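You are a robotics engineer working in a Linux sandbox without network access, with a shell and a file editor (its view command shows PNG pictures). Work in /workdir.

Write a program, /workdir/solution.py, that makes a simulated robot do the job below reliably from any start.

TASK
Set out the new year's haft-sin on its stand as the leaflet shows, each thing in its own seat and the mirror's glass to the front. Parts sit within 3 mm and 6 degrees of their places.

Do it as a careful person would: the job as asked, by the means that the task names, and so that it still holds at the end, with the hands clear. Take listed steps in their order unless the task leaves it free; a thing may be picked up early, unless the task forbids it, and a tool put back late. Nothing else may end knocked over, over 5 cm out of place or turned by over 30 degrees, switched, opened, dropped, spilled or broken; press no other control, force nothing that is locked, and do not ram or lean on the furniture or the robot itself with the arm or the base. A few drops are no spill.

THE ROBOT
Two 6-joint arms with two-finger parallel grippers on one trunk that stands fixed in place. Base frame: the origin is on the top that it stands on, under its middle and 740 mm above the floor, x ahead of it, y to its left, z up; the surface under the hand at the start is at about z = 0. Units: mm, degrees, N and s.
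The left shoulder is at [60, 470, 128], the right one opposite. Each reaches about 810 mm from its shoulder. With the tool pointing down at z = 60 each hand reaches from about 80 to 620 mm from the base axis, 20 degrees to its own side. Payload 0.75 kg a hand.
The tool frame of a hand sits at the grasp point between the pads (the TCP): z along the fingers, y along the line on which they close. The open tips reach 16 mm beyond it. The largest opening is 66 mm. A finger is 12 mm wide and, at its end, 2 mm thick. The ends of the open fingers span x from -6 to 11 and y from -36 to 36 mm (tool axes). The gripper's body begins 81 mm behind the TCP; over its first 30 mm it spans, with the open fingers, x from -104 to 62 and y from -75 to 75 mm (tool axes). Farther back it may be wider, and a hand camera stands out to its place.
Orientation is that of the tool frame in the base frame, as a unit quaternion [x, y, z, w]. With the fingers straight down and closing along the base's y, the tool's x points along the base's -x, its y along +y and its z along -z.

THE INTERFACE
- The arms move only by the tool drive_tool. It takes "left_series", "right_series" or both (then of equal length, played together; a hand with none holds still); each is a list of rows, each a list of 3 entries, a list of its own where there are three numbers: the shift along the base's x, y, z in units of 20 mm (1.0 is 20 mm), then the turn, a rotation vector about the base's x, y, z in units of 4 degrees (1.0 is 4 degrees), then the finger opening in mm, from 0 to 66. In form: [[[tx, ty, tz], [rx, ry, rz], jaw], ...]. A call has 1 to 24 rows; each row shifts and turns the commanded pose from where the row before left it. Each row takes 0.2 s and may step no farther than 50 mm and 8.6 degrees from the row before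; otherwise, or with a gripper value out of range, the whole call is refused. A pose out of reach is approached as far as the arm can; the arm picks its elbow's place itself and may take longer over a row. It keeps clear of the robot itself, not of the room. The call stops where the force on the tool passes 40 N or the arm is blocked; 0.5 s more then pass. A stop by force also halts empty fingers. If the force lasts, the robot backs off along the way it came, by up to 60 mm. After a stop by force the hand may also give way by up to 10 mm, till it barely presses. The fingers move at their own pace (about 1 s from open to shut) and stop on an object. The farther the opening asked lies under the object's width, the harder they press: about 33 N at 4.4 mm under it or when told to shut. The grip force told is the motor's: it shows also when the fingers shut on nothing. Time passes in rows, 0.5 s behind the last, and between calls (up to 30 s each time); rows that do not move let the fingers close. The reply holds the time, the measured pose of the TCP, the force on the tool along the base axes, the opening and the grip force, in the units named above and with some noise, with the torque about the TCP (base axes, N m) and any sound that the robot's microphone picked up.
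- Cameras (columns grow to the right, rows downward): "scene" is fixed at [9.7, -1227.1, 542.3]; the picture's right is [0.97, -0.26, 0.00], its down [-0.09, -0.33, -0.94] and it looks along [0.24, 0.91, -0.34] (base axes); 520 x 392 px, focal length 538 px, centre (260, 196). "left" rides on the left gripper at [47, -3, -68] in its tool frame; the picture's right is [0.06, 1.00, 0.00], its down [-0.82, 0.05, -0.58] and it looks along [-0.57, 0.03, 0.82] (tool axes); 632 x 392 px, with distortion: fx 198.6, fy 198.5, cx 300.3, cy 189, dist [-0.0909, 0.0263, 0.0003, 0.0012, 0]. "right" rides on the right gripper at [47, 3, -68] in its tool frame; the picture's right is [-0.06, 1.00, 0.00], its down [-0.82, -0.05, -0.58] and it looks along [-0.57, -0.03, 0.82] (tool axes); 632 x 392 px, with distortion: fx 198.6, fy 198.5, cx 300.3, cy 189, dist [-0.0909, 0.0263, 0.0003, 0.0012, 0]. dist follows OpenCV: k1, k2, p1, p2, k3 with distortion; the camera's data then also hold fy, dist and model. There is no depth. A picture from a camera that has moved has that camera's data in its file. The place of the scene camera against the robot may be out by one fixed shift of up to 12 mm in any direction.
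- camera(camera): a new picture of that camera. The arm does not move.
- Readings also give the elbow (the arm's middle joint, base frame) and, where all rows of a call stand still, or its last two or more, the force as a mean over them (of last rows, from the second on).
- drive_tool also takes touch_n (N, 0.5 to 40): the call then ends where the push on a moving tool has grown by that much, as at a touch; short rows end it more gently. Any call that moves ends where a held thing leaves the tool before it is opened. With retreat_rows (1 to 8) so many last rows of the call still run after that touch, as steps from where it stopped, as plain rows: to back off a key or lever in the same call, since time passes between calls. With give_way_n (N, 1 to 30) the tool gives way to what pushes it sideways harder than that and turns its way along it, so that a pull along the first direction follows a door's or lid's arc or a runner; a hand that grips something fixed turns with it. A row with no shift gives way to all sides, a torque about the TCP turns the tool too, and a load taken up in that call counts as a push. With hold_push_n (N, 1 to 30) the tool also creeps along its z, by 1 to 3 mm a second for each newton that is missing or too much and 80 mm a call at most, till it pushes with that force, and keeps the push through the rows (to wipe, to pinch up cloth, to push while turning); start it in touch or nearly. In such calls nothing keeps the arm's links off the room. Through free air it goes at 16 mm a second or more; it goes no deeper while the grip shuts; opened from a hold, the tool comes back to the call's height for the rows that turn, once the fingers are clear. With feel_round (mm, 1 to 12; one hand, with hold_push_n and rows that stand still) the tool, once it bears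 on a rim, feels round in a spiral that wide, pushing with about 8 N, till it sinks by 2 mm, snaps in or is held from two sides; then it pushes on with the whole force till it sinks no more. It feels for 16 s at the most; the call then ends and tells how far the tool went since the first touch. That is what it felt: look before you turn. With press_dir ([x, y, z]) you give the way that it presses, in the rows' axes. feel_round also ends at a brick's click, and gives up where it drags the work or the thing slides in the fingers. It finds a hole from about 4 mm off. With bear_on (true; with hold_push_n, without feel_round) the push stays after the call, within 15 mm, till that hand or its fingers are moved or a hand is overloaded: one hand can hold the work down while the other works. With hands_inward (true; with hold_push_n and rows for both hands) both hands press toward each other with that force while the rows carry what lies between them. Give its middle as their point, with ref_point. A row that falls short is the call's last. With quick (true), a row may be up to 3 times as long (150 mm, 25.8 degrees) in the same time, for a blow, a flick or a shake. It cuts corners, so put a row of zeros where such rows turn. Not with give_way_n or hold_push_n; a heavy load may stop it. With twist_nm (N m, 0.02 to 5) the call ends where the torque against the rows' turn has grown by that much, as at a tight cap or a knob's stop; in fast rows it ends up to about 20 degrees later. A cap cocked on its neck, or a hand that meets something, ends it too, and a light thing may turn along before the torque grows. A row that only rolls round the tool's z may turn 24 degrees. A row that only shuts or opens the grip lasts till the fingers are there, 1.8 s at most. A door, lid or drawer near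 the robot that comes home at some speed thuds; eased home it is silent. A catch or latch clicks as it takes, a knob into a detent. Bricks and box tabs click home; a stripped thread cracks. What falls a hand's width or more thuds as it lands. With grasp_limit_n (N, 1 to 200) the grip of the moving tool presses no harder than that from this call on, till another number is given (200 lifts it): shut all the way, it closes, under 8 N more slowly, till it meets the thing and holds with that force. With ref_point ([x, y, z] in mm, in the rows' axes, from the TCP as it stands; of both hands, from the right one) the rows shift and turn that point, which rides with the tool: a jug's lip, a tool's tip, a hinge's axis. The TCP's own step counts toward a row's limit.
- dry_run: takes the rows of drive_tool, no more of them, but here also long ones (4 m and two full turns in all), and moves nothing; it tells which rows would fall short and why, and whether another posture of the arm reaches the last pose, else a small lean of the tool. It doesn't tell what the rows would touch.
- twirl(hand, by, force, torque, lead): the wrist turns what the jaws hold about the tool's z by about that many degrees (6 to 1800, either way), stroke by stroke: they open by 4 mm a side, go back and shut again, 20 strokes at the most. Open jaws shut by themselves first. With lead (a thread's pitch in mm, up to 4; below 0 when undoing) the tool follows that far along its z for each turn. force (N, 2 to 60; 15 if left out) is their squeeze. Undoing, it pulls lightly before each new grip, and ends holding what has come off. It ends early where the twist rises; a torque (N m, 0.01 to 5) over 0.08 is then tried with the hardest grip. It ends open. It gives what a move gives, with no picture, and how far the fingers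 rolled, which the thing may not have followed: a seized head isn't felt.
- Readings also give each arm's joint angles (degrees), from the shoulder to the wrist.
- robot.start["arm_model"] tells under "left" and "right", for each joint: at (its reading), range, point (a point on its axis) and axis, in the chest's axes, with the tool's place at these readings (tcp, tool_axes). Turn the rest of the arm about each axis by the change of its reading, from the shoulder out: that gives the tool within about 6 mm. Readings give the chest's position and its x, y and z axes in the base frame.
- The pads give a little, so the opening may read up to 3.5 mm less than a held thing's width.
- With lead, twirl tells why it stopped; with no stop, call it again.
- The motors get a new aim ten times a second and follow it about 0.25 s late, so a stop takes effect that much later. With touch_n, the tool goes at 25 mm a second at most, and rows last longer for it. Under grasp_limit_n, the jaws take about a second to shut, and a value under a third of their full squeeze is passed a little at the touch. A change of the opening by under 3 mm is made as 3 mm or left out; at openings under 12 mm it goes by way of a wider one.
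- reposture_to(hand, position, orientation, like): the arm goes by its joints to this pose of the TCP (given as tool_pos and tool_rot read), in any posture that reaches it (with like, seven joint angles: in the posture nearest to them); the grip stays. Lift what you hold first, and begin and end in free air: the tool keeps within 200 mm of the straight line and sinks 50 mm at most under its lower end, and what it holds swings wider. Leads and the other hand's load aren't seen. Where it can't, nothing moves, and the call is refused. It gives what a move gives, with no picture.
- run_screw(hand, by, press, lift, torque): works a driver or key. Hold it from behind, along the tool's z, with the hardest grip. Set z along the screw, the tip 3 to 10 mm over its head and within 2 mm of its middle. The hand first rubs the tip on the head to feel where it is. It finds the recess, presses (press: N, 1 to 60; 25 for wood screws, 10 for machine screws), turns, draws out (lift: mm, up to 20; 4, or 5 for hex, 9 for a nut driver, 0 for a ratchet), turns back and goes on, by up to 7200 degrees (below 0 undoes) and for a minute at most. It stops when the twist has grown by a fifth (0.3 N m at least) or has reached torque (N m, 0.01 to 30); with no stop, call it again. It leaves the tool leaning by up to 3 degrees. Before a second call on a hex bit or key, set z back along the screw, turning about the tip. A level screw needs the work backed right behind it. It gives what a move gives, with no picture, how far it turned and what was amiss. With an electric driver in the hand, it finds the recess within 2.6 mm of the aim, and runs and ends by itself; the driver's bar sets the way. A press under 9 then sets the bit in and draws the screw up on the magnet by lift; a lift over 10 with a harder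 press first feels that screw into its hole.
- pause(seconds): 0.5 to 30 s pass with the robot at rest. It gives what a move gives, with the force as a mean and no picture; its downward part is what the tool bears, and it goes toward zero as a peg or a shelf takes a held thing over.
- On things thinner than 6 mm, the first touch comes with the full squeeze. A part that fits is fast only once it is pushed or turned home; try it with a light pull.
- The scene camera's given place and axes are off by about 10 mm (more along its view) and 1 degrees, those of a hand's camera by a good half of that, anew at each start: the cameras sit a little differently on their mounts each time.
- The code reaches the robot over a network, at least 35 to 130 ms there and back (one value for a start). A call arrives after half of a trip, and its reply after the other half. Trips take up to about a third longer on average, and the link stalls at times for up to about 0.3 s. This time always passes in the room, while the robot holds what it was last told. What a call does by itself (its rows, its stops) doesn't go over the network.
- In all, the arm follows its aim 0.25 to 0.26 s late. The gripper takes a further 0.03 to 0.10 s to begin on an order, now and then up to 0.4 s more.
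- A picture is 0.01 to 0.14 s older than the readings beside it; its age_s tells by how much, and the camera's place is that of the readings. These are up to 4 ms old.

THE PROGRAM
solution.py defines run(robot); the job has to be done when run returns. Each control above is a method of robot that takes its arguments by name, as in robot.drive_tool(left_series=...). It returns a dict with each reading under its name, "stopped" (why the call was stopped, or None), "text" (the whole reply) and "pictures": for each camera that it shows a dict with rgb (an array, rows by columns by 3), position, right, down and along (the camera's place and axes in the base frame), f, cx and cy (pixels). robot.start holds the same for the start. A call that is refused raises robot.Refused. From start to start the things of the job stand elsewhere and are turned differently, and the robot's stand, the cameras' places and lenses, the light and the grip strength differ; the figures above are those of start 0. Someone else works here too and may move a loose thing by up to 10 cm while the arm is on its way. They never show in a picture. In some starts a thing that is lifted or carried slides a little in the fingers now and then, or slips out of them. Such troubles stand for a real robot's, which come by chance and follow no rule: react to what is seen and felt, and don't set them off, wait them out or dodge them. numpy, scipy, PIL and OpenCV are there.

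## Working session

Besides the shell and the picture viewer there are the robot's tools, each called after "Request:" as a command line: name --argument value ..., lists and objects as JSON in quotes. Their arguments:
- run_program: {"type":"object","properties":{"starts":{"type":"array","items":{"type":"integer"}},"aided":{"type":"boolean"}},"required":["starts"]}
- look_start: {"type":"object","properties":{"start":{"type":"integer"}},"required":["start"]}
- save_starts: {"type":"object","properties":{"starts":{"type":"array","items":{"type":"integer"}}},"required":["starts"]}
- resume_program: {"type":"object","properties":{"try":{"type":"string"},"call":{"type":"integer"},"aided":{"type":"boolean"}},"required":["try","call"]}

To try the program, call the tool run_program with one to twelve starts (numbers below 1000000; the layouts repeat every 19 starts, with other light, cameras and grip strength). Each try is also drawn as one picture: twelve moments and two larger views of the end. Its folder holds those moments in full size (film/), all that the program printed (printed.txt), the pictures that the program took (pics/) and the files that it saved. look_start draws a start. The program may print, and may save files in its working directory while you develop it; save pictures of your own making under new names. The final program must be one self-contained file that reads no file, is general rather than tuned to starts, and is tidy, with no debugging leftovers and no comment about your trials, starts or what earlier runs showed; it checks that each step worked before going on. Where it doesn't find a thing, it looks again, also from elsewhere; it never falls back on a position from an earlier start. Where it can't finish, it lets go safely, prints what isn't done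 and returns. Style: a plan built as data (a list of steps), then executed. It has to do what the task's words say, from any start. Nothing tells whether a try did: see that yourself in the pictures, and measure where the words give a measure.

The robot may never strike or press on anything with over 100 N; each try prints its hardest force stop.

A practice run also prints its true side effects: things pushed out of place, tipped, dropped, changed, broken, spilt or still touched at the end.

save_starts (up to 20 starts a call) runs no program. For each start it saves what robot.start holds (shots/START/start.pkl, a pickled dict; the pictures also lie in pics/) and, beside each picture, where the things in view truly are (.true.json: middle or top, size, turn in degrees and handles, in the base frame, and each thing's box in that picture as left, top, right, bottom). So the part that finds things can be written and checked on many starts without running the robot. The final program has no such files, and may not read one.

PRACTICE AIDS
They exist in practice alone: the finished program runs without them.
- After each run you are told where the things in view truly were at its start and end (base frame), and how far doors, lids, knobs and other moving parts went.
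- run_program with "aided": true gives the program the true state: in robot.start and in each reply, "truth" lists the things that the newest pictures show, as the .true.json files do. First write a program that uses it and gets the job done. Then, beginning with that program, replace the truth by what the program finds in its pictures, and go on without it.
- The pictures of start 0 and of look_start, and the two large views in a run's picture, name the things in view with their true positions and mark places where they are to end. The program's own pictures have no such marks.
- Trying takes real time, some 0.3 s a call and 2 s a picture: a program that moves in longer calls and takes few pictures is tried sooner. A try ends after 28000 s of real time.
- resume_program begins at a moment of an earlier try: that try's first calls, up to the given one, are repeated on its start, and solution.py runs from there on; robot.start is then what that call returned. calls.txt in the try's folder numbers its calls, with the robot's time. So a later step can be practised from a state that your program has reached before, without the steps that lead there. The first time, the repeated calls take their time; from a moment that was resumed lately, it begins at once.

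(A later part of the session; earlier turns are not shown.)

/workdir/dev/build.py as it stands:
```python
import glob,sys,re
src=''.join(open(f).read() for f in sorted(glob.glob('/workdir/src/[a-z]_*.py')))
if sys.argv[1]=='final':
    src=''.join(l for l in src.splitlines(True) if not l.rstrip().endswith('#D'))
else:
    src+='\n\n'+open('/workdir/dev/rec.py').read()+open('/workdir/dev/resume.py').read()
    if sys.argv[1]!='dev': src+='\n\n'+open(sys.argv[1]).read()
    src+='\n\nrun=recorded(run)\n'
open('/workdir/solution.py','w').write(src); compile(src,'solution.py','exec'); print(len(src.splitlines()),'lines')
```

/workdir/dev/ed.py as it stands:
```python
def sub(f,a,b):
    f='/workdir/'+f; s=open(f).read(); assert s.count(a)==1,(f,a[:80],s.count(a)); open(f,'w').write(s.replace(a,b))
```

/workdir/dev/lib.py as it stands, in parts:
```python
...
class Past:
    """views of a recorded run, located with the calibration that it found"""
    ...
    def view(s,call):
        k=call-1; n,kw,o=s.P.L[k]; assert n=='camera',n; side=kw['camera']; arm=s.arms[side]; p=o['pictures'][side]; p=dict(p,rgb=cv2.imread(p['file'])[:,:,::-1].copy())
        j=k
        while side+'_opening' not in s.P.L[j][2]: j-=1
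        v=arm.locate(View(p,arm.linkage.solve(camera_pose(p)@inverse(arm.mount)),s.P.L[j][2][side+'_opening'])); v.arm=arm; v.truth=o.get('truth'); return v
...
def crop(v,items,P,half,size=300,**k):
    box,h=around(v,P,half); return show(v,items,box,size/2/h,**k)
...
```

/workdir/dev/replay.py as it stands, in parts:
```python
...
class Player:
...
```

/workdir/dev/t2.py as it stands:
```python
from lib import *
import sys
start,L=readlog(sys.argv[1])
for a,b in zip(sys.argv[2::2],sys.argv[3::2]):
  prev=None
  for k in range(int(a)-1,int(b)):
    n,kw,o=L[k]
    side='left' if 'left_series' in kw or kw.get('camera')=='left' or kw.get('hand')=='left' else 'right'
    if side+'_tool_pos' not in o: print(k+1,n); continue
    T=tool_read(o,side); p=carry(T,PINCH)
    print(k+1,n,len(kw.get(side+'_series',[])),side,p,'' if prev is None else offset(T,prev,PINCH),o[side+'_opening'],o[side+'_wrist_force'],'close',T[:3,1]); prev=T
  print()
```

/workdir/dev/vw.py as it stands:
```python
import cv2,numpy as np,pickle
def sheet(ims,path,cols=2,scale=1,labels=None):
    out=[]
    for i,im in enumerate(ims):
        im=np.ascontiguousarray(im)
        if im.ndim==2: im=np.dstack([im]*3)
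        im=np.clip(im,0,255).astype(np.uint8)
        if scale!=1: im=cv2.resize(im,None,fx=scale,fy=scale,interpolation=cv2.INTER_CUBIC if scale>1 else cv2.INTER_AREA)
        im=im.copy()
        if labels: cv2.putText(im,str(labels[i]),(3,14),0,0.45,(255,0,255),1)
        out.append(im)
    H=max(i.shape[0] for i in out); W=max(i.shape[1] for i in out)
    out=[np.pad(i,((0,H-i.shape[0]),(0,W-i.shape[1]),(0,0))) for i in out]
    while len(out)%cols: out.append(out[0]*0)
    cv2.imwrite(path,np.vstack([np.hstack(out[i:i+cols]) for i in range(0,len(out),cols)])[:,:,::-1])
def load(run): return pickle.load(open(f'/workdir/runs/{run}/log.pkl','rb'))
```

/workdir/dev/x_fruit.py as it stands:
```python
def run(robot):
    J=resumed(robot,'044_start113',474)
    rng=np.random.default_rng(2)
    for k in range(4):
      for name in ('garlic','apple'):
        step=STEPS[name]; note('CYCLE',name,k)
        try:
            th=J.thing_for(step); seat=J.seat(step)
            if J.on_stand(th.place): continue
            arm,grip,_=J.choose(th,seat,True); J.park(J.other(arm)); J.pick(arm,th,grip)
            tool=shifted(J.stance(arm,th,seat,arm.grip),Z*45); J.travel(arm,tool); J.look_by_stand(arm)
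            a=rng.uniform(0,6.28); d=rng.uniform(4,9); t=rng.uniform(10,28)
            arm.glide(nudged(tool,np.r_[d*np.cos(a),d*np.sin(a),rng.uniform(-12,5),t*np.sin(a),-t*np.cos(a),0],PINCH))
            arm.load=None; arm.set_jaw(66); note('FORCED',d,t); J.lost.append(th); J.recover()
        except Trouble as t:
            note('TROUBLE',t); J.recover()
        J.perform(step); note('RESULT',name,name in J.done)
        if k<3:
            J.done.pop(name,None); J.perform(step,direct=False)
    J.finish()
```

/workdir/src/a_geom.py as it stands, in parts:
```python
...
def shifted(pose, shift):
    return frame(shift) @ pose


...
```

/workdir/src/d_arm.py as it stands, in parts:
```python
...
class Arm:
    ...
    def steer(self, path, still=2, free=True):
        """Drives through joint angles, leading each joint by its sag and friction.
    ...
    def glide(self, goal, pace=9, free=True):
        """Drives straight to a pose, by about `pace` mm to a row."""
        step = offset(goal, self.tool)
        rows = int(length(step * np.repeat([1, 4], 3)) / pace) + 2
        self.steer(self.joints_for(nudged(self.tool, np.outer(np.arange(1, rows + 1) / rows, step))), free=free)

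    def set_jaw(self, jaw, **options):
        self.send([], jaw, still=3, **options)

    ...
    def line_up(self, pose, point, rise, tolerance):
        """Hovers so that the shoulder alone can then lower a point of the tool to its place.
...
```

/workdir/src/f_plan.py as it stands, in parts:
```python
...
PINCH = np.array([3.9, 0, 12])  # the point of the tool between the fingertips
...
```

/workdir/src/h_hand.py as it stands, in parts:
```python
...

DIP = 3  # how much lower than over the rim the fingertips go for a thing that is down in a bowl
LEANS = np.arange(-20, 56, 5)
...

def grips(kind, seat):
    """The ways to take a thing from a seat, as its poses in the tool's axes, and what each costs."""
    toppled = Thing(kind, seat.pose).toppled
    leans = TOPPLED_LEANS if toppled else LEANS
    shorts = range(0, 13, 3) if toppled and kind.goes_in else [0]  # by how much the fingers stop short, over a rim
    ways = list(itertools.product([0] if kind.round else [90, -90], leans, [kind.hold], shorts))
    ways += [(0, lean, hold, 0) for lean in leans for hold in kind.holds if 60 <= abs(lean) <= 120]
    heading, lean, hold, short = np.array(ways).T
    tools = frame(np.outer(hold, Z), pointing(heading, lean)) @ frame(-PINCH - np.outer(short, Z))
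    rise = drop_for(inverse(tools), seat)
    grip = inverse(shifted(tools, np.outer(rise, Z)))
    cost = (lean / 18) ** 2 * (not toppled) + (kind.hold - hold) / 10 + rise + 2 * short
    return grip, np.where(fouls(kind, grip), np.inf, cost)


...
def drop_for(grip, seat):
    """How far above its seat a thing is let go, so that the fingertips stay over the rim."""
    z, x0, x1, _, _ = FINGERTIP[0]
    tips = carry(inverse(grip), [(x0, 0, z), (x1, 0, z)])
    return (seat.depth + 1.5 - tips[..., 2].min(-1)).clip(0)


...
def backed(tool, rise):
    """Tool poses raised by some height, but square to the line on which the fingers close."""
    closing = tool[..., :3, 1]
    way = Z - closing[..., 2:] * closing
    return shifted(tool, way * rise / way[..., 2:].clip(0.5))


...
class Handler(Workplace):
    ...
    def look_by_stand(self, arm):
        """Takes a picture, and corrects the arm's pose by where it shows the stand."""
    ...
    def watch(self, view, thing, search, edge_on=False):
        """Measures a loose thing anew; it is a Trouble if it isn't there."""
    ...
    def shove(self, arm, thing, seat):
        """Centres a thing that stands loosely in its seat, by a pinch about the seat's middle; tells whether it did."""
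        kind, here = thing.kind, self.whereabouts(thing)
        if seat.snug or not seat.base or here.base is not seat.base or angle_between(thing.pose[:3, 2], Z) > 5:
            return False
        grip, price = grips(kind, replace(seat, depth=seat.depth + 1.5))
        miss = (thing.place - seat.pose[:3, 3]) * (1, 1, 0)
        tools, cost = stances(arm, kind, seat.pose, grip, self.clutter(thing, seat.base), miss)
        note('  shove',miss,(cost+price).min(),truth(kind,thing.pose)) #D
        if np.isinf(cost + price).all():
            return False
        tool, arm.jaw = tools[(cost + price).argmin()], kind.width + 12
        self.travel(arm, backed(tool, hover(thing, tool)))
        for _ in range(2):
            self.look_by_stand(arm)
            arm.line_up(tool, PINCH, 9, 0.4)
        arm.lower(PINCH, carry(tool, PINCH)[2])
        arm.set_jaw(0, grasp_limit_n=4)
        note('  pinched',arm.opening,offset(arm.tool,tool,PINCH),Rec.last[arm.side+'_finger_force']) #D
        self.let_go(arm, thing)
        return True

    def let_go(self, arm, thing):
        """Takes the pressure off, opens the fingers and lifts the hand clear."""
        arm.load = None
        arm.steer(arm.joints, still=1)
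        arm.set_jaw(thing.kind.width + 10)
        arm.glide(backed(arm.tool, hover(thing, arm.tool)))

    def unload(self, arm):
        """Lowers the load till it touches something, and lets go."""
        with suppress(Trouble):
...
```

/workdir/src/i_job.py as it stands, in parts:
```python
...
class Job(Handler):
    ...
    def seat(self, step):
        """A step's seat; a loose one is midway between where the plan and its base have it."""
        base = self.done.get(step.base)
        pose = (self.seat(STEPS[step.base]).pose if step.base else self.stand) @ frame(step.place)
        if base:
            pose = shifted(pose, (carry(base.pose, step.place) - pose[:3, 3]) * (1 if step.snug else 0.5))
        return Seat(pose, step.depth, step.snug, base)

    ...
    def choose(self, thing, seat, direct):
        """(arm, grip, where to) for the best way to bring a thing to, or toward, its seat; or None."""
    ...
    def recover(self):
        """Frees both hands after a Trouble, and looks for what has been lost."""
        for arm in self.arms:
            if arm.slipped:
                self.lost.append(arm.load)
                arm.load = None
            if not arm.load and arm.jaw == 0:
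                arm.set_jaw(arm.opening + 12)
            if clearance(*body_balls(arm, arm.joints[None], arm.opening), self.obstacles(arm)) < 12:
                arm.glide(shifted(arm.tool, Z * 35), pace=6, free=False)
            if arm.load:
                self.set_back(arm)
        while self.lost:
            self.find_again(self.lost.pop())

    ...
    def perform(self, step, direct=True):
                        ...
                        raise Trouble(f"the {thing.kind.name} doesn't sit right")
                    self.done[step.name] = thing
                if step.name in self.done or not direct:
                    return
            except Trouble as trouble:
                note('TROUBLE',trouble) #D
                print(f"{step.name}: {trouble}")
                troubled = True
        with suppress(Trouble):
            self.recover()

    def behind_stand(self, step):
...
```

```bash
cd /workdir; grep -E "CYCLE|FORCED|RESULT|choose|shut|TROUBLE|check|shove|pinched|hunt [a-z]+ [1-9][0-9]" runs/050_start113/dbg.txt | sed -E 's/ +/ /g; s/(check [^]]*\]) \[[^]]*\]/\1/; s/direct //; s/(choose.*lean [0-9]+).*/\1/' | cut -c1-120 | head -150
```

```text
0/0 CYCLE garlic 0
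0/0 choose garlic right 0.01 True lean 0
2/851 hunt garlic 40 0.51 29 54.99 [ 441.12 -203.62 21.25] [-0. 0. 1.] T 435,-212,6 t0
4/858 hunt garlic 45 0.62 41 64.76 [ 440.53 -204.92 22.55] [-0. -0. 1.] T 435,-212,6 t0
4/858 hunt garlic 45 0.62 41 64.76 [ 440.53 -204.92 22.55] [-0. -0. 1.] T 435,-212,6 t0
6/871 shut 39.20 15.30
13/887 FORCED 5.49 24.66
18/897 hunt garlic 72 0.70 51 75.02 [268.14 -97.33 48.89] [-0. -0. 1.] T 265,-101,22 t12
18/897 choose garlic right 5.70 True lean 0
18/897 shove [2.98 3.03 0. ] 12.29 T 265,-101,22 t12
28/935 pinched 33.30 [-0.09 1.18 -0.45 0.38 -0.17 0.29] 4.30
32/940 check 0.98 56 42/44 [ 0.32 2.1 0.49 0.02 -0.03 0.34] T 263,-102,26 t1
34/945 check 1.00 105 84/84 [ 0.46 2.11 0.66 -0.01 -0.08 0.22] T 263,-102,26 t1
36/948 check 0.98 122 101/104 [ 0.5 2.09 0.76 -0.06 -0.03 0.12] T 263,-102,26 t1
36/948 TROUBLE the garlic doesn't sit right
36/948 choose garlic right 6.95 True lean 0
36/948 shove [0.51 2.06 0. ] 12.32 T 263,-102,26 t1
43/962 pinched 33.70 [-0.54 1.16 -0.51 0.21 0.66 -0.59] 3.50
47/967 check 1.00 59 41/45 [-0.05 0.48 0.55 0.05 0. -0.8 ] T 263,-103,27 t0
47/967 RESULT garlic True
47/967 choose garlic right 14.16 False lean 0
55/982 shut 35.50 15.90
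66/1000 CYCLE apple 0
66/1000 choose apple left 0.01 True lean 0
74/1019 shut 40.30 16.50
81/1033 FORCED 7.64 13.38
86/1042 hunt apple 131 0.47 72 172.41 [265.77 54.74 49.74] [0. 0. 1.] T 264,49,15 t65
88/1051 hunt apple 131 0.47 72 172.41 [265.77 54.74 49.74] [0. 0. 1.] T 264,49,15 t65
92/1072 hunt apple 143 0.58 87 178.95 [266.95 53.98 49.58] [-0.61 0.13 0.78] T 264,49,15 t65
92/1072 hunt apple 22 0.37 34 10.58 [239.5 72.13 83.92] [0.19 0.11 0.98] T 264,49,15 t65
92/1072 choose apple left 18.24 False lean 40
96/1096 hunt apple 135 0.73 67 177.85 [266.24 53.27 49.02] [0.72 0.56 0.41] T 264,49,15 t65
96/1096 hunt apple 137 0.74 68 177.15 [266.09 53.3 49.34] [0.73 0.55 0.41] T 264,49,15 t65
96/1096 TROUBLE the left hand has no room for the apple
96/1096 choose apple left 26.27 False lean 60
98/1120 hunt apple 127 0.72 65 160.66 [266.48 53.56 49.17] [0.72 0.56 0.42] T 264,49,15 t65
100/1125 hunt apple 154 0.65 68 211.36 [266.94 53.51 48.65] [0.71 0.56 0.43] T 264,49,15 t65
102/1131 shut 40.30 15.40
116/1160 choose apple left 0.09 True lean 5
124/1174 shut 40.70 15.80
137/1193 check 0.83 85 60/64 [-0.64 0.11 0.39 0.22 0.04 -0.08] T 262,48,27 t0
137/1193 RESULT apple True
137/1193 choose apple left 9.28 False lean 0
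143/1203 shut 40.30 16.40
155/1221 CYCLE garlic 1
155/1221 choose garlic right 0.00 True lean 0
160/1236 hunt garlic 88 0.65 37 120.27 [137. -19.34 15.15] [-0. 0. 1.] T 135,-23,0 t0
160/1236 hunt garlic 88 0.65 37 120.27 [137. -19.34 15.15] [-0. 0. 1.] T 135,-23,0 t0
162/1247 hunt garlic 97 0.64 39 146.78 [136.77 -19.69 16.24] [-0. -0. 1.] T 135,-23,0 t0
162/1247 hunt garlic 97 0.64 39 146.78 [136.77 -19.69 16.24] [-0. -0. 1.] T 135,-23,0 t0
162/1247 hunt garlic 97 0.64 39 146.78 [136.77 -19.69 16.24] [-0. -0. 1.] T 135,-23,0 t0
164/1264 shut 39.20 16.00
170/1277 FORCED 7.29 20.12
175/1287 hunt garlic 78 0.73 55 76.28 [ 267.62 -101.94 47.06] [-0. 0. 1.] T 264,-105,27 t0
175/1287 choose garlic right 7.53 True lean 0
175/1287 shove [ 2.45 -1.64 0. ] 11.90 T 264,-105,27 t0
183/1330 pinched 33.30 [-0.3 -0.1 -0.8 -0.23 0.55 -0.18] 4.10
187/1335 check 0.98 58 47/50 [-0.63 0.49 -0.03 -0.06 -0.04 39.68] T 262,-103,27 t0
187/1335 RESULT garlic True
187/1335 choose garlic right 14.75 False lean 0
193/1345 shut 34.00 16.60
204/1363 CYCLE apple 1
204/1363 choose apple left 0.01 True lean 0
215/1388 shut 40.00 15.60
221/1399 FORCED 7.35 17.61
226/1408 hunt apple 145 0.64 89 168.68 [265.02 49.57 48.09] [ 0.48 -0.43 0.77] T 263,47,12 t40
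226/1408 choose apple left 21.01 False lean 40
228/1432 hunt apple 141 0.84 87 188.37 [264.18 50.68 53.39] [ 0.48 -0.43 0.77] T 263,47,12 t40
232/1440 shut 40.30 16.40
245/1466 choose apple left 0.01 True lean 0
253/1482 shut 40.30 15.50
268/1506 check 0.23 23 10/15 [ 0.22 -1.21 0.07 0.13 0.02 0.09] T 261,48,79 t2
270/1509 check 0.26 58 22/26 [ 0.15 -1.58 0.1 0.13 0.02 -0.13] T 271,34,70 t10
272/1512 check 0.26 73 34/42 [ 1.58 -0.22 -0.27 -0.02 0.05 -0.03] T 262,49,10 t75
272/1512 TROUBLE the apple doesn't sit right
272/1512 choose apple left 2.67 True lean 0
272/1512 shove [0. 0. 0.] 6.90 T 262,49,10 t75
280/1530 pinched 45.90 [ 3.8 1.5 2.36 0.01 -0.47 0.19] 4.90
284/1534 check 0.36 37 26/30 [-0.94 1.04 -0.23 0.03 -0.06 0.27] T 262,48,9 t69
286/1537 check 0.35 64 48/54 [-0.99 1.24 -0.32 0.03 -0.13 -0.05] T 262,48,9 t69
288/1540 check 0.32 77 55/62 [-1.08 1.19 -0.33 -0. -0.19 0.18] T 262,48,9 t69
288/1540 TROUBLE the apple doesn't sit right
288/1540 choose apple left 2.67 True lean 0
288/1540 shove [0. 0. 0.] 6.90 T 262,48,9 t69
300/1563 pinched 45.50 [ 2.65 1.44 2.4 0.16 -0.51 0.18] 5.80
304/1567 check 0.31 32 25/31 [-1.48 0.94 -0.17 -0.02 -0.04 0.21] T 261,47,9 t69
306/1570 check 0.29 65 50/60 [-1.57 0.86 -0.12 0.03 -0.07 0.09] T 261,47,9 t69
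308/1573 check 0.28 80 57/63 [-1.57 0.86 -0.18 0.03 -0.1 0.2 ] T 261,47,9 t69
308/1573 TROUBLE the apple doesn't sit right
308/1573 choose apple left 2.67 True lean 0
308/1573 shove [0. 0. 0.] 6.90 T 261,47,9 t69
323/1599 pinched 47.00 [ 3.4 0.5 1.96 -0.08 -0.36 0.22] 5.00
327/1603 check 0.29 31 25/32 [-1.43 0.97 -0.16 -0.02 -0.04 -0.01] T 261,48,8 t69
329/1606 check 0.29 68 55/62 [-1.56 1.02 -0.18 -0.01 -0.17 -0.57] T 261,48,8 t69
331/1609 check 0.29 83 64/65 [-1.55 1.01 -0.27 0.05 -0.17 -0.6 ] T 261,48,8 t69
331/1609 TROUBLE the apple doesn't sit right
331/1609 choose apple left 0.05 True lean 0
333/1613 hunt apple 136 0.73 76 157.89 [261.23 51.01 46.25] [-0.91 -0.18 0.36] T 261,48,8 t69
333/1613 TROUBLE the apple isn't where it was
333/1613 choose apple left 31.18 False lean 60
335/1634 hunt apple 51 0.67 63 10.98 [261.76 50.88 46.85] [-0.91 -0.18 0.37] T 261,48,8 t69
335/1634 hunt apple 51 0.61 57 13.45 [261.32 50.67 45.53] [-0.91 -0.18 0.37] T 261,48,8 t69
337/1640 hunt apple 48 0.69 70 0.08 [262.5 51.16 48.02] [-0.94 -0.19 0.3 ] T 261,48,8 t69
341/1654 shut 44.00 15.60
342/1657 TROUBLE left arm: the apple has slipped out
349/1670 hunt apple 113 0.69 90 83.61 [255.88 51.33 45.14] [-0.9 0.18 0.41] T 256,48,12 t65
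349/1670 choose apple left 33.58 False lean 50
351/1693 hunt apple 71 0.59 54 61.85 [255.5 51.39 45.18] [-0.89 0.18 0.42] T 256,48,12 t65
351/1693 hunt apple 73 0.60 55 63.16 [255.19 51.56 43.9 ] [-0.88 0.19 0.43] T 256,48,12 t65
353/1700 hunt apple 69 0.38 42 69.32 [255.8 51.37 43.07] [0.43 0.52 0.73] T 256,48,12 t65
355/1707 shut 39.20 16.20
368/1729 choose apple left 0.10 True lean 5
375/1745 shut 40.30 15.40
423/1801 TROUBLE the apple doesn't go into its seat
433/1816 RESULT apple False
433/1816 choose apple left 7.45 False lean 10
440/1831 shut 40.00 16.50
452/1850 CYCLE garlic 2
452/1850 choose garlic right 0.00 True lean 0
457/1865 hunt garlic 88 0.72 43 116.67 [135.67 -38.68 15.63] [-0. 0. 1.] T 133,-42,0 t0
457/1865 hunt garlic 88 0.72 43 116.67 [135.67 -38.68 15.63] [-0. 0. 1.] T 133,-42,0 t0
457/1865 hunt garlic 88 0.72 43 116.67 [135.67 -38.68 15.63] [-0. 0. 1.] T 133,-42,0 t0
459/1876 hunt garlic 101 0.68 43 153.17 [135.83 -36.7 13.11] [-0.02 0.01 1. ] T 133,-42,0 t0
459/1876 hunt garlic 101 0.68 43 153.17 [135.83 -36.7 13.11] [-0.02 0.01 1. ] T 133,-42,0 t0
459/1876 hunt garlic 101 0.68 43 153.17 [135.83 -36.7 13.11] [-0.02 0.01 1. ] T 133,-42,0 t0
461/1892 shut 39.20 16.20
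467/1903 FORCED 7.42 17.05
472/1913 hunt garlic 69 0.63 46 68.31 [ 266.77 -101.63 47.59] [-0. 0. 1.] T 264,-105,25 t5
472/1913 choose garlic right 7.00 True lean 0
472/1913 shove [ 1.63 -1.3 0. ] 11.90 T 264,-105,25 t5
483/1955 pinched 34.00 [-0.46 0.02 -1.56 -0.15 0.41 -0.23] 3.60
487/1961 check 1.00 57 46/47 [-0.86 0.26 0.08 -0.02 -0.07 38.86] T 262,-103,27 t0
487/1961 RESULT garlic True
487/1961 choose garlic right 14.63 False lean 0
494/1971 shut 34.80 15.80
505/1989 CYCLE apple 2
505/1989 choose apple left 0.41 True lean 10
514/2011 shut 40.70 15.80
520/2023 FORCED 6.56 26.04
521/2025 TROUBLE left arm: a pose is out of reach
 arm.load=None; arm.set_jaw(66); note('FORCED',d,t); J.lost.append(th); J.recover()
 note('TROUBLE',t); J.recover()
```

```bash
cd /workdir; awk -F/ '$1>=253 && $1<=268' runs/050_start113/dbg.txt | grep -v "line\|route" | sed -E 's/ +/ /g' | cut -c1-150; cd dev; python t2.py 050_start113 262 267; grep -E "^4[789][0-9]/.*(watch|hunt) garlic" ../runs/044_start113/dbg.txt | cut -c1-140;  grep -E "^[0-9]/.*(watch) garlic" ../runs/050_start113/dbg.txt | cut -c1-140
```

```text
253/1482 shut 40.30 15.50
255/1484 load 0.96 112 81/81 [-0.29 0.19 -0.13 0.11 0.02 0. ] [ 3.72 0.19 10.04] T 134,45,37 t0
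255/1484 stance [0.] [65.91 27.73 82.23 -2.31 69.14 0.68]
257/1489 drift 0.92 407 [-0.04 -0.16 0.7 -0.04 -0. 0. ]
257/1489 load 0.87 102 73/75 [-0.09 0.07 0.09 -0.17 -0.23 -0.01] [ 3.63 0.27 10.12] T 260,49,72 t0
257/1489 base 0.83 114 [ 0.37 -0.94 -0.04 -0.01 -0. -0.06]
257/1489 aim [ 4.63 -7.24] up 38.52 tilt 0.05 drop 7.31
260/1493 drift 0.91 326 [ 0.46 0.35 0.59 -0.13 -0.01 0.09]
260/1493 load 0.89 104 70/71 [ 0.2 -0.07 -0.39 0.1 0.21 0.01] [3.82 0.2 9.73] T 263,46,43 t0
260/1493 base 0.39 73 [-0.46 -0.2 -0.17 0. -0.01 -0.02]
260/1493 aim [-0.52 1.26] up 9.23 tilt 0.62 drop 7.68
262/1494 drift 0.90 324 [ 0.46 0.38 0.64 -0.08 -0.07 0.05]
262/1494 load 0.89 104 75/76 [ 0.08 -0.02 -0.08 -0.02 0.11 0.01] [3.9 0.18 9.65] T 263,47,43 t1
262/1494 base 0.37 67 [ 0.2 -0.92 -0.11 -0.02 -0. -0.02]
262/1494 aim [ 0.59 -0.42] up 9.89 tilt 0.99 drop 7.76
264/1497 drift 0.92 286 [ 0.35 0.22 0.57 -0.1 0.07 0.06]
264/1497 load 0.85 100 66/66 [-0. -0.01 0.02 0.06 0. 0. ] [3.9 0.16 9.67] T 262,48,32 t0
264/1497 base 0.93 160 [ 0.16 -1.15 0.05 0.05 0.02 -0.2 ]
264/1497 down -1.24 seen [ 0.92 -0.52 -1.53] tilt 0.21
268/1506 drift 0.92 440 [-0.09 -0.31 0.58 -0.01 0.07 0.01]
268/1506 check 0.23 23 10/15 [ 0.22 -1.21 0.07 0.13 0.02 0.09] [-2.58 -0.75 0.85 5.73 6.02 -0.22] T 261,48,79 t2
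262 camera
263 drive_tool 7 left [260.39  40.08  50.95]  40.3 [-1.0, 4.3, 0.1] close [0.91 0.4  0.04]
264 camera
265 drive_tool 2 left [259.45  40.17  50.85] [-0.94  0.09 -0.1  -0.04  0.16  0.1 ] 40.3 [-0.9, 1.9, -0.6] close [0.91 0.41 0.03]
266 drive_tool 3 left [260.1   39.51  50.83] [ 0.65 -0.66 -0.02 -0.28 -0.23 -0.01] 44.8 [2.3, -5.5, 0.4] close [0.91 0.41 0.03]
267 drive_tool 10 left [259.35  40.85 104.55] [-0.75  1.34 53.72  0.21  0.13  0.32] 45.1 [0.4, 0.0, -6.3] close [0.91 0.41 0.03]

474/848   watch garlic 0.74 46 0.83 [-3.03  2.08  0.54  0.01 -0.04 -3.5 ] [ 440.44 -205.26    3.97] T 435,-212,6 t0
476/850   watch garlic 0.56 36 0.85 [ 1.23  0.81  0.35  0.    0.01 -0.73] [ 441.67 -204.45    4.32] T 435,-212,6 t0
476/850   hunt garlic 67 0.54 34 105.03 [ 441.92 -203.35   21.14] [-0.  0.  1.] T 435,-212,6 t0
2/851   watch garlic 0.65 39 0.78 [-3.12  2.23  1.09  0.01 -0.04 38.74] [ 440.34 -205.11    4.52] T 435,-212,6 t0
4/858   watch garlic 0.55 35 0.73 [ 2.19  0.95  0.19  0.01  0.01 -0.48] [ 442.53 -204.15    4.71] T 435,-212,6 t0
```

```bash
cd /workdir/dev; python - <<'E'
from ed import sub
sub('src/h_hand.py','''    return (seat.depth + 1.5 - tips[..., 2].min(-1)).clip(0)''','''    return (seat.depth + 3 - tips[..., 2].min(-1)).clip(0)''')
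sub('src/h_hand.py','''DIP = 3  # how much lower than over the rim the fingertips go for a thing that is down in a bowl''','''DIP = 4  # how much lower than usual the fingertips go by a rim, for a thing that is down in a bowl''')
sub('src/h_hand.py','''grips(kind, replace(seat, depth=seat.depth + 1.5))''','''grips(kind, seat)''')
sub('src/h_hand.py','''        for _ in range(2):
            self.look_by_stand(arm)
            arm.line_up(tool, PINCH, 9, 0.4)
''','''        self.watch(self.look_by_stand(arm), thing, 10)
        arm.line_up(tool, PINCH, 9, 0.4)
        self.look_by_stand(arm)
        arm.line_up(tool, PINCH, 9, 0.4)
''')
sub('src/h_hand.py','''        arm.steer(arm.joints, still=1)
        arm.set_jaw(thing.kind.width + 10)
''','''        arm.steer(arm.joints, still=1)
        if thing.kind.goes_in:  # opened wide at once, the fingertips might catch in the bowl
            arm.set_jaw(arm.opening + 4)
            arm.glide(backed(arm.tool, 8))
        arm.set_jaw(thing.kind.width + 10)
''')
sub('src/i_job.py','''                arm.glide(shifted(arm.tool, Z * 35), pace=6, free=False)
''','''                with suppress(Trouble):
                    arm.glide(shifted(arm.tool, Z * 35), pace=6, free=False)
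''')
E
sed -i 's/default_rng(2)/default_rng(3)/; s/t=rng.uniform(10,28)/t=rng.uniform(10,20)/; s/d=rng.uniform(4,9)/d=rng.uniform(6,12)/' x_fruit.py; cd ..; python dev/build.py dev/x_fruit.py; grep -n "" runs/044_start115/calls.txt | sed -n 476p; sed -i "s/044_start113',474/044_start115',476/" dev/x_fruit.py; python dev/build.py dev/x_fruit.py
```

```text
2224 lines
476:476 831.7 s camera
2224 lines
```

Request:
resume_program --try "044_start115" --call 476 --aided true

```text
start 115: the program ran to its end; ended at 2809 s after 720 calls; force stops 0; side effects: none; picture: runs/051_start115/film.png
truly, at the start (base frame, mm): white sumac bowl middle [137.0, -113.0, 21.0], turned -33.0 degrees; small yellow bowl middle [134.0, 339.0, 17.0], turned -120.0 degrees; blue coin bowl middle [399.0, 420.0, 25.0], turned -115.0 degrees; small purple bowl middle [143.0, -294.0, 17.0], turned 154.0 degrees; pink pudding bowl middle [422.0, -248.0, 23.0], turned -175.0 degrees; teal sprout bowl middle [243.0, 340.0, 37.0], turned 58.0 degrees; green oleaster bowl middle [280.0, -127.0, 27.0], turned 137.0 degrees; small red apple middle [508.0, 410.0, 26.0], turned 113.0 degrees; garlic bulb middle [435.0, -112.0, 26.0], turned -90.0 degrees; red wooden egg middle [351.0, 548.0, 24.0], turned 155.0 degrees; blue wooden egg middle [513.0, 268.0, 30.0], turned 124.0 degrees; arched mirror middle [505.0, -175.0, 81.0], turned -90.0 degrees; brass candlestick middle [510.0, 348.0, 40.0], turned 8.0 degrees; red candle middle [510.0, 35.0, 49.0], turned -90.0 degrees; brass candlestick middle [180.0, 55.0, 34.0], turned 173.0 degrees; red candle middle [510.0, -35.0, 49.0], turned -90.0 degrees
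truly, at the end (base frame, mm): white sumac bowl middle [261.0, 225.0, 36.0], turned 5.0 degrees; small yellow bowl middle [262.0, 148.0, 32.0], turned -126.0 degrees; blue coin bowl middle [261.0, 73.0, 34.0], turned 103.0 degrees; small purple bowl middle [262.0, -4.0, 32.0], turned 123.0 degrees; pink pudding bowl middle [332.0, 185.0, 32.0], turned -77.0 degrees; teal sprout bowl middle [332.0, 111.0, 46.0], turned -52.0 degrees; green oleaster bowl middle [331.0, 34.0, 36.0], turned 135.0 degrees; small red apple middle [260.0, 149.0, 46.0], turned -82.0 degrees; garlic bulb middle [261.0, -3.0, 47.0], turned 60.0 degrees; red wooden egg middle [336.0, 252.0, 53.0], turned 79.0 degrees; blue wooden egg middle [336.0, -32.0, 53.0], turned 153.0 degrees; arched mirror middle [412.0, 111.0, 102.0], turned -90.0 degrees; brass candlestick middle [411.0, 232.0, 67.0], turned 36.0 degrees; red candle middle [411.0, 232.0, 127.0], turned -62.0 degrees; brass candlestick middle [413.0, -12.0, 67.0], turned 150.0 degrees; red candle middle [413.0, -12.0, 127.0], turned -101.0 degrees
garlic: right arm: the garlic has slipped out
garlic: right arm: the garlic has slipped out
garlic: right arm: the garlic has slipped out
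garlic: the garlic lies otherwise than it seemed
garlic: the garlic isn't where it was
garlic: the garlic doesn't sit right
garlic: the garlic doesn't sit right
apple: the left hand has no room for the apple
apple: the apple lies otherwise than it seemed
apple: the apple isn't where it was
apple: the apple lies otherwise than it seemed
apple: the apple isn't where it was
apple: the left hand has no room for the apple
apple: the apple lies otherwise than it seemed
apple: the apple lies otherwise than it seemed
apple: the apple isn't where it was
apple: the left hand has no room for the apple
apple: the apple lies otherwise than it seemed
apple: the left hand has no room for the apple
apple: the apple lies otherwise than it seemed
apple: left arm: the apple has slipped out
apple: the left hand has no room for the apple
apple: the apple isn't where it was
apple: the apple isn't where it was
garlic: the garlic lies otherwise than it seemed
garlic: the garlic isn't where it was
garlic: right arm: the garlic has slipped out
```

```bash
cd /workdir; cat > dev/brief.sh <<'E'
grep -E "CYCLE|FORCED|RESULT|choose|shut|TROUBLE|check|shove|pinched|hunt [a-z]+ [1-9][0-9]" $1/dbg.txt | sed -E 's/ +/ /g; s/(check [^]]*\]) \[[^]]*\]/\1/; s/direct //; s/(choose.*lean [0-9]+).*/\1/; s/\/[0-9]+//; s/([0-9]\.[0-9])[0-9]/\1/g' | uniq | cut -c1-100
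E
sh dev/brief.sh runs/051_start115 | head -120
```

```text
0 CYCLE garlic 0
0 choose garlic right 0.1 True lean 5
6 shut 39.2 17.3
13 FORCED 7.4 18.0
18 hunt garlic 113 0.8 73 114.1 [264.5 -1.5 47.4] [-0.4 -0.1 0.8] T 261,0,19 t30
18 choose garlic right 27.0 False lean 30
21 hunt garlic 120 1.0 59 128.0 [264.8 -1.4 48.5] [-0.4 -0.1 0.8] T 261,0,19 t30
26 shut 35.7 17.1
27 TROUBLE right arm: the garlic has slipped out
37 hunt garlic 96 0.8 75 85.0 [265.9 -3.9 49.5] [-0.1 -0.4 0.8] T 264,-3,16 t31
37 hunt garlic 48 0.5 45 48.8 [255.6 -0.9 65.7] [-0.4 -0.1 0.8] T 264,-3,16 t31
37 choose garlic right 24.9 False lean 30
42 hunt garlic 125 1.0 60 140.3 [266.8 -4.3 48.6] [-0.1 -0.5 0.8] T 264,-3,16 t31
46 shut 35.2 17.1
60 choose garlic right 0.0 True lean 5
67 shut 39.2 17.0
85 check 1.0 53 44/46 [ 1.1 0.7 0.0 0. 0.0 -2.0] T 263,-3,27 t0
85 RESULT garlic True
85 choose garlic right 15.6 False lean 0
92 shut 34.2 16.8
105 CYCLE apple 0
105 choose apple left 0.6 True lean 10
113 shut 41.0 16.4
121 FORCED 8.6 14.7
126 hunt apple 128 0.6 73 143.2 [266.8 149.7 48.4] [-0. 0. 1.] T 263,151,26 t0
126 choose apple left 2.6 True lean 0
126 shove [1.2 2.4 0. ] 6.9 T 263,151,26 t0
132 pinched 41.3 [-0.5 0.3 -0.6 0.5 -0.2 -0.2] 3.7
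138 check 0.7 70 47/51 [-1.0 1.0 0.4 -0.1 0.1 0. ] T 261,150,27 t0
138 RESULT apple True
138 choose apple left 9.8 False lean 0
144 shut 41.0 16.4
158 CYCLE garlic 1
158 choose garlic right 0.0 True lean 5
167 shut 39.0 17.0
173 FORCED 6.6 13.9
178 hunt garlic 111 0.7 66 117.5 [266.4 -7.5 47.3] [0. 0.5 0.8] T 264,-7,19 t30
178 choose garlic right 30.8 False lean 30
181 hunt garlic 115 0.9 55 139.3 [267.0 -7.5 48.8] [0.0 0.5 0.8] T 264,-7,19 t30
185 shut 35.5 15.7
186 TROUBLE right arm: the garlic has slipped out
194 hunt garlic 112 0.8 70 114.9 [266.2 -7.2 48.3] [-0.0 0.5 0.8] T 263,-6,19 t29
194 hunt garlic 33 0.5 17 37.5 [256.0 -2.1 48.9] [-0.0 0.5 0.8] T 263,-6,19 t29
194 choose garlic right 26.8 False lean 30
197 hunt garlic 114 0.8 50 137.6 [266.4 -7.2 48.9 ] [-0.0 0.4 0.8] T 263,-6,19 t29
203 shut 35.5 17.1
204 TROUBLE right arm: the garlic has slipped out
212 hunt garlic 102 0.7 62 117.3 [266.2 -7.2 48.5 ] [0.1 0.5 0.8] T 262,-8,19 t20
212 hunt garlic 26 0.5 25 20.6 [273.0 -12.9 53.8] [-0.0 0.4 0.8] T 262,-8,19 t20
212 choose garlic right 26.5 False lean 30
215 hunt garlic 113 0.7 45 147.3 [265.5 -8.9 46.1] [-0. 0. 1.] T 262,-8,19 t20
215 TROUBLE the garlic lies otherwise than it seemed
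215 choose garlic right 8.9 True lean 5
215 shove [ 0.8 -4.0 -0. ] 12.3 T 262,-8,19 t20
217 hunt garlic 109 0.9 57 125.2 [265.4 -8.4 48.5] [0.1 0.4 0.9 ] T 262,-8,19 t20
217 hunt garlic 104 0.8 51 125.7 [265.1 -9.9 48.4] [-0.0 0.0 1. ] T 262,-8,19 t20
217 TROUBLE the garlic isn't where it was
217 choose garlic right 26.1 False lean 30
219 hunt garlic 110 0.8 47 138.9 [265.3 -8.3 48.4] [0.0 0.3 0.9] T 262,-8,19 t20
222 hunt garlic 120 0.6 44 161.5 [266.7 -5.3 44.0] [0.0 0.3 0.9] T 262,-8,19 t20
226 shut 37.9 15.9
240 choose garlic right 0.0 True lean 5
246 shut 39.5 17.0
262 check 1.0 57 43/42 [ 1.2 -2.4 -0.2 0.0 -0.0 -1.6] T 263,-6,26 t0
264 check 0.9 114 86/81 [ 1.3 -2.4 -0.4 -0.0 -0.0 -0.5 ] T 263,-6,26 t0
266 check 0.9 129 98/100 [ 1.2 -2.5 -0.2 -0.0 0.0 -0.2] T 263,-6,26 t0
266 TROUBLE the garlic doesn't sit right
266 choose garlic right 8.9 True lean 5
266 shove [ 1.2 -2.5 -0. ] 12.2 T 263,-6,26 t0
276 pinched 34.2 [-0.4 -1.0 -1.5 -0.3 0.4 0.0] 2.7
282 check 1.0 58 43/33 [-1.2 -1.9 -0. -0.0 -0.0 -1.1 ] T 261,-6,26 t1
284 check 0.9 111 79/77 [-0.8 -1.9 -0.4 0.0 -0.0 -0.3] T 261,-6,26 t1
286 check 0.8 124 92/91 [-0.9 -2.0 -0.2 0.0 -0. -0.1] T 261,-6,26 t1
286 TROUBLE the garlic doesn't sit right
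286 choose garlic right 8.9 True lean 5
286 shove [-0.9 -2.0 -0. ] 12.6 T 261,-6,26 t1
295 pinched 34.6 [ 0.3 -1.8 -2.3 -0.5 0.1 0.1] 5.8
301 check 1.0 56 41/44 [-0.7 -0.5 0.2 -0.0 -0.0 0.0] T 261,-4,27 t0
301 RESULT garlic True
301 choose garlic right 15.3 False lean 0
307 shut 35.4 16.7
321 CYCLE apple 1
321 choose apple left 0.0 True lean 0
332 shut 40.6 15.5
338 FORCED 9.5 17.3
343 hunt apple 120 0.6 84 134.7 [266.1 149.3 48.7] [-0.8 -0.5 0.3 ] T 262,151,17 t59
343 choose apple left 22.5 False lean 50
346 hunt apple 104 0.6 56 129.5 [266.2 147.9 44.4] [-0.2 0.6 0.7] T 262,151,17 t59
346 hunt apple 104 0.6 56 130.2 [265.9 147.8 43.6] [-0.2 0.6 0.7] T 262,151,17 t59
346 TROUBLE the left hand has no room for the apple
346 choose apple left 25.0 False lean 40
348 hunt apple 104 0.5 48 149.5 [266.3 148.1 44.2] [-0. -0. 1.] T 262,151,17 t59
348 hunt apple 104 0.5 49 151.0 [266.3 148.2 44.4 ] [-0. -0. 1.] T 262,151,17 t59
348 TROUBLE the apple lies otherwise than it seemed
348 choose apple left 6.6 True lean 0
348 shove [ 0.5 1.0 -0. ] 6.9 T 262,151,17 t59
350 hunt apple 121 0.6 59 162.7 [266.5 147.6 44.9 ] [-0. 0.6 0.7] T 262,151,17 t59
350 hunt apple 103 0.3 36 156.9 [265.5 148.2 43.3] [-0. -0. 1.] T 262,151,17 t59
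350 TROUBLE the apple isn't where it was
350 choose apple left 25.3 False lean 30
352 hunt apple 112 0.5 55 161.9 [265.8 147.8 43.4] [-0. 0. 1.] T 262,151,17 t59
352 hunt apple 112 0.5 51 162.6 [265.7 147.5 42.8] [-0. 0. 1.] T 262,151,17 t59
352 TROUBLE the apple lies otherwise than it seemed
352 choose apple left 7.3 True lean 0
352 shove [ 0.2 0.7 -0. ] 7.0 T 262,151,17 t59
354 hunt apple 124 0.6 60 160.2 [266.8 149.7 46.7] [-0.5 -0.3 0.7] T 262,151,17 t59
354 TROUBLE the apple isn't where it was
354 choose apple left 24.9 False lean 30
356 hunt apple 115 0.6 61 151.3 [267.8 149.9 43.9] [-0.4 0.4 0.8] T 262,151,17 t59
356 hunt apple 108 0.4 43 156.9 [267.7 151.5 41.3] [-0. 0. 1.] T 262,151,17 t59
356 TROUBLE the left hand has no room for the apple
356 choose apple left 34.4 False lean 30
358 hunt apple 120 0.5 55 160.7 [268.0 148.2 44.7] [-0.6 -0.2 0.7] T 262,151,17 t59
358 hunt apple 120 0.6 61 157.1 [267.7 149.3 46.7 ] [-0.5 -0.1 0.8] T 262,151,17 t59
358 TROUBLE the apple lies otherwise than it seemed
358 choose apple left 26.8 False lean 30
360 hunt apple 101 0.5 49 134.8 [268.0 149.6 51.0] [ 0. -0. 1.] T 262,151,17 t59
360 hunt apple 102 0.5 47 139.6 [266.2 148.0 44.9] [ 0. -0. 1.] T 262,151,17 t59
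360 TROUBLE the apple lies otherwise than it seemed
360 choose apple left 0.0 True lean 0
```

```bash
cd /workdir; grep -E "RESULT|CYCLE" runs/051_start115/dbg.txt | tr '\n' ';'; tail -5 runs/051_start115/dbg.txt | cut -c1-150; cat > dev/t1.py <<'E'
from lib import *
P=Past('044_start115'); A=Past.__new__(Past); A.P=Player('051_start115'); A.arms=P.arms; A.stand=P.stand
ims=[]
for c in (341,343,346,348,350,352,354,356):
    try:
        v=A.view(c); ims.append(crop(v,[],(266.3,149,48),38,size=300))
    except AssertionError as e: print(c,e)
sheet(ims,'../v/a.png',4)
E
cd dev; python t1.py; ls ../runs/051_start115/pics | sort -n | head -3
```

```text
0/0 CYCLE garlic 0;85/1052 RESULT garlic True;105/1082 CYCLE apple 0;138/1162 RESULT apple True;158/1191 CYCLE garlic 1;301/1573 RESULT garlic True;321/1606 CYCLE apple 1;362/1827 RESULT apple False;413/2086 CYCLE garlic 2;458/2204 RESULT garlic True;507/2379 CYCLE apple 2;579/2526 RESULT apple True;599/2555 CYCLE garlic 3;635/2646 RESULT garlic True;635/2646 CYCLE apple 3;719/2804 RESULT apple True;719/2804   drift 0.94 414 [-0.08 -0.52  0.33 -0.01 -0.15 -0.08]
719/2804   check 0.85 76 53/56 [-1.09  0.59  0.27 -0.05 -0.21 -0.23] [-2.39  1.85  3.41  2.6   2.07  0.02] T 260,149,27 t0
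719/2804 RESULT apple True
719/2804   route left 21.82 [ 37.82 160.52] [267. 143. 122.] [267. 143. 122.] [280. 450. 260.] [280. 450. 260.]
720/2809 end cpu 780.83
527_right.json
527_right.png
529_right.json
```

View /workdir/v/a.png

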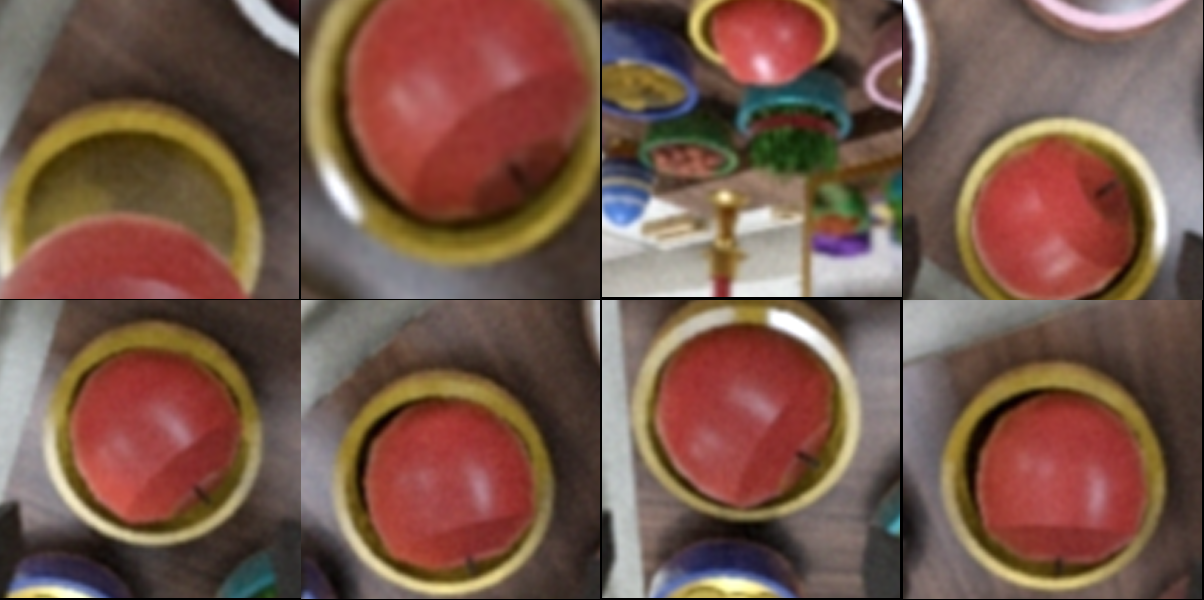

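```bash
cd /workdir/dev; python - <<'E'
from lib import *
for r in ('050_start113','051_start115','044_start115'):
    P=Player(r); print(r,len(P.pics),sum(len(o.get('pictures',{})) for n,k,o in P.L),[p[-14:] for p in P.pics[:5]],[(i+1,k['camera']) for i,(n,k,o) in enumerate(P.L) if n=='camera'][:5])
E
head -8 ../runs/051_start115/calls.txt; sed -n 476,482p ../runs/051_start115/calls.txt; grep -n "def \|class " rec.py
```

```text
050_start113 157 156 ['/526_right.png', '/528_right.png', '/530_right.png', '/534_right.png', '/537_right.png'] [(2, 'right'), (4, 'right'), (8, 'right'), (11, 'right'), (16, 'right')]
051_start115 199 198 ['/527_right.png', '/529_right.png', '/531_right.png', '/535_right.png', '/538_right.png'] [(2, 'right'), (4, 'right'), (8, 'right'), (11, 'right'), (16, 'right')]
044_start115 211 211 ['s/002_left.png', '/004_right.png', 's/009_left.png', 's/012_left.png', 's/014_left.png'] [(2, 'left'), (4, 'right'), (8, 'left'), (10, 'left'), (12, 'left')]
1 1.6 s pause
2 1.6 s camera
3 3.1 s pause
4 3.2 s camera
5 4.6 s reposture_to
6 6.5 s reposture_to
7 8.7 s drive_tool
8 8.7 s camera
476 831.7 s camera
477 834.9 s drive_tool
478 835.0 s camera
479 836.7 s drive_tool
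480 836.8 s camera
481 839.1 s drive_tool
482 841.2 s drive_tool
3:class Rec:
5:    def __init__(s,r):
7:    def __getattr__(s,name):
8:        def call(**kw):
14:def note(*a):
16:def recorded(run):
17:    def wrapped(robot):
22:def truth(kind,pose):
31:def dump(arm):
```

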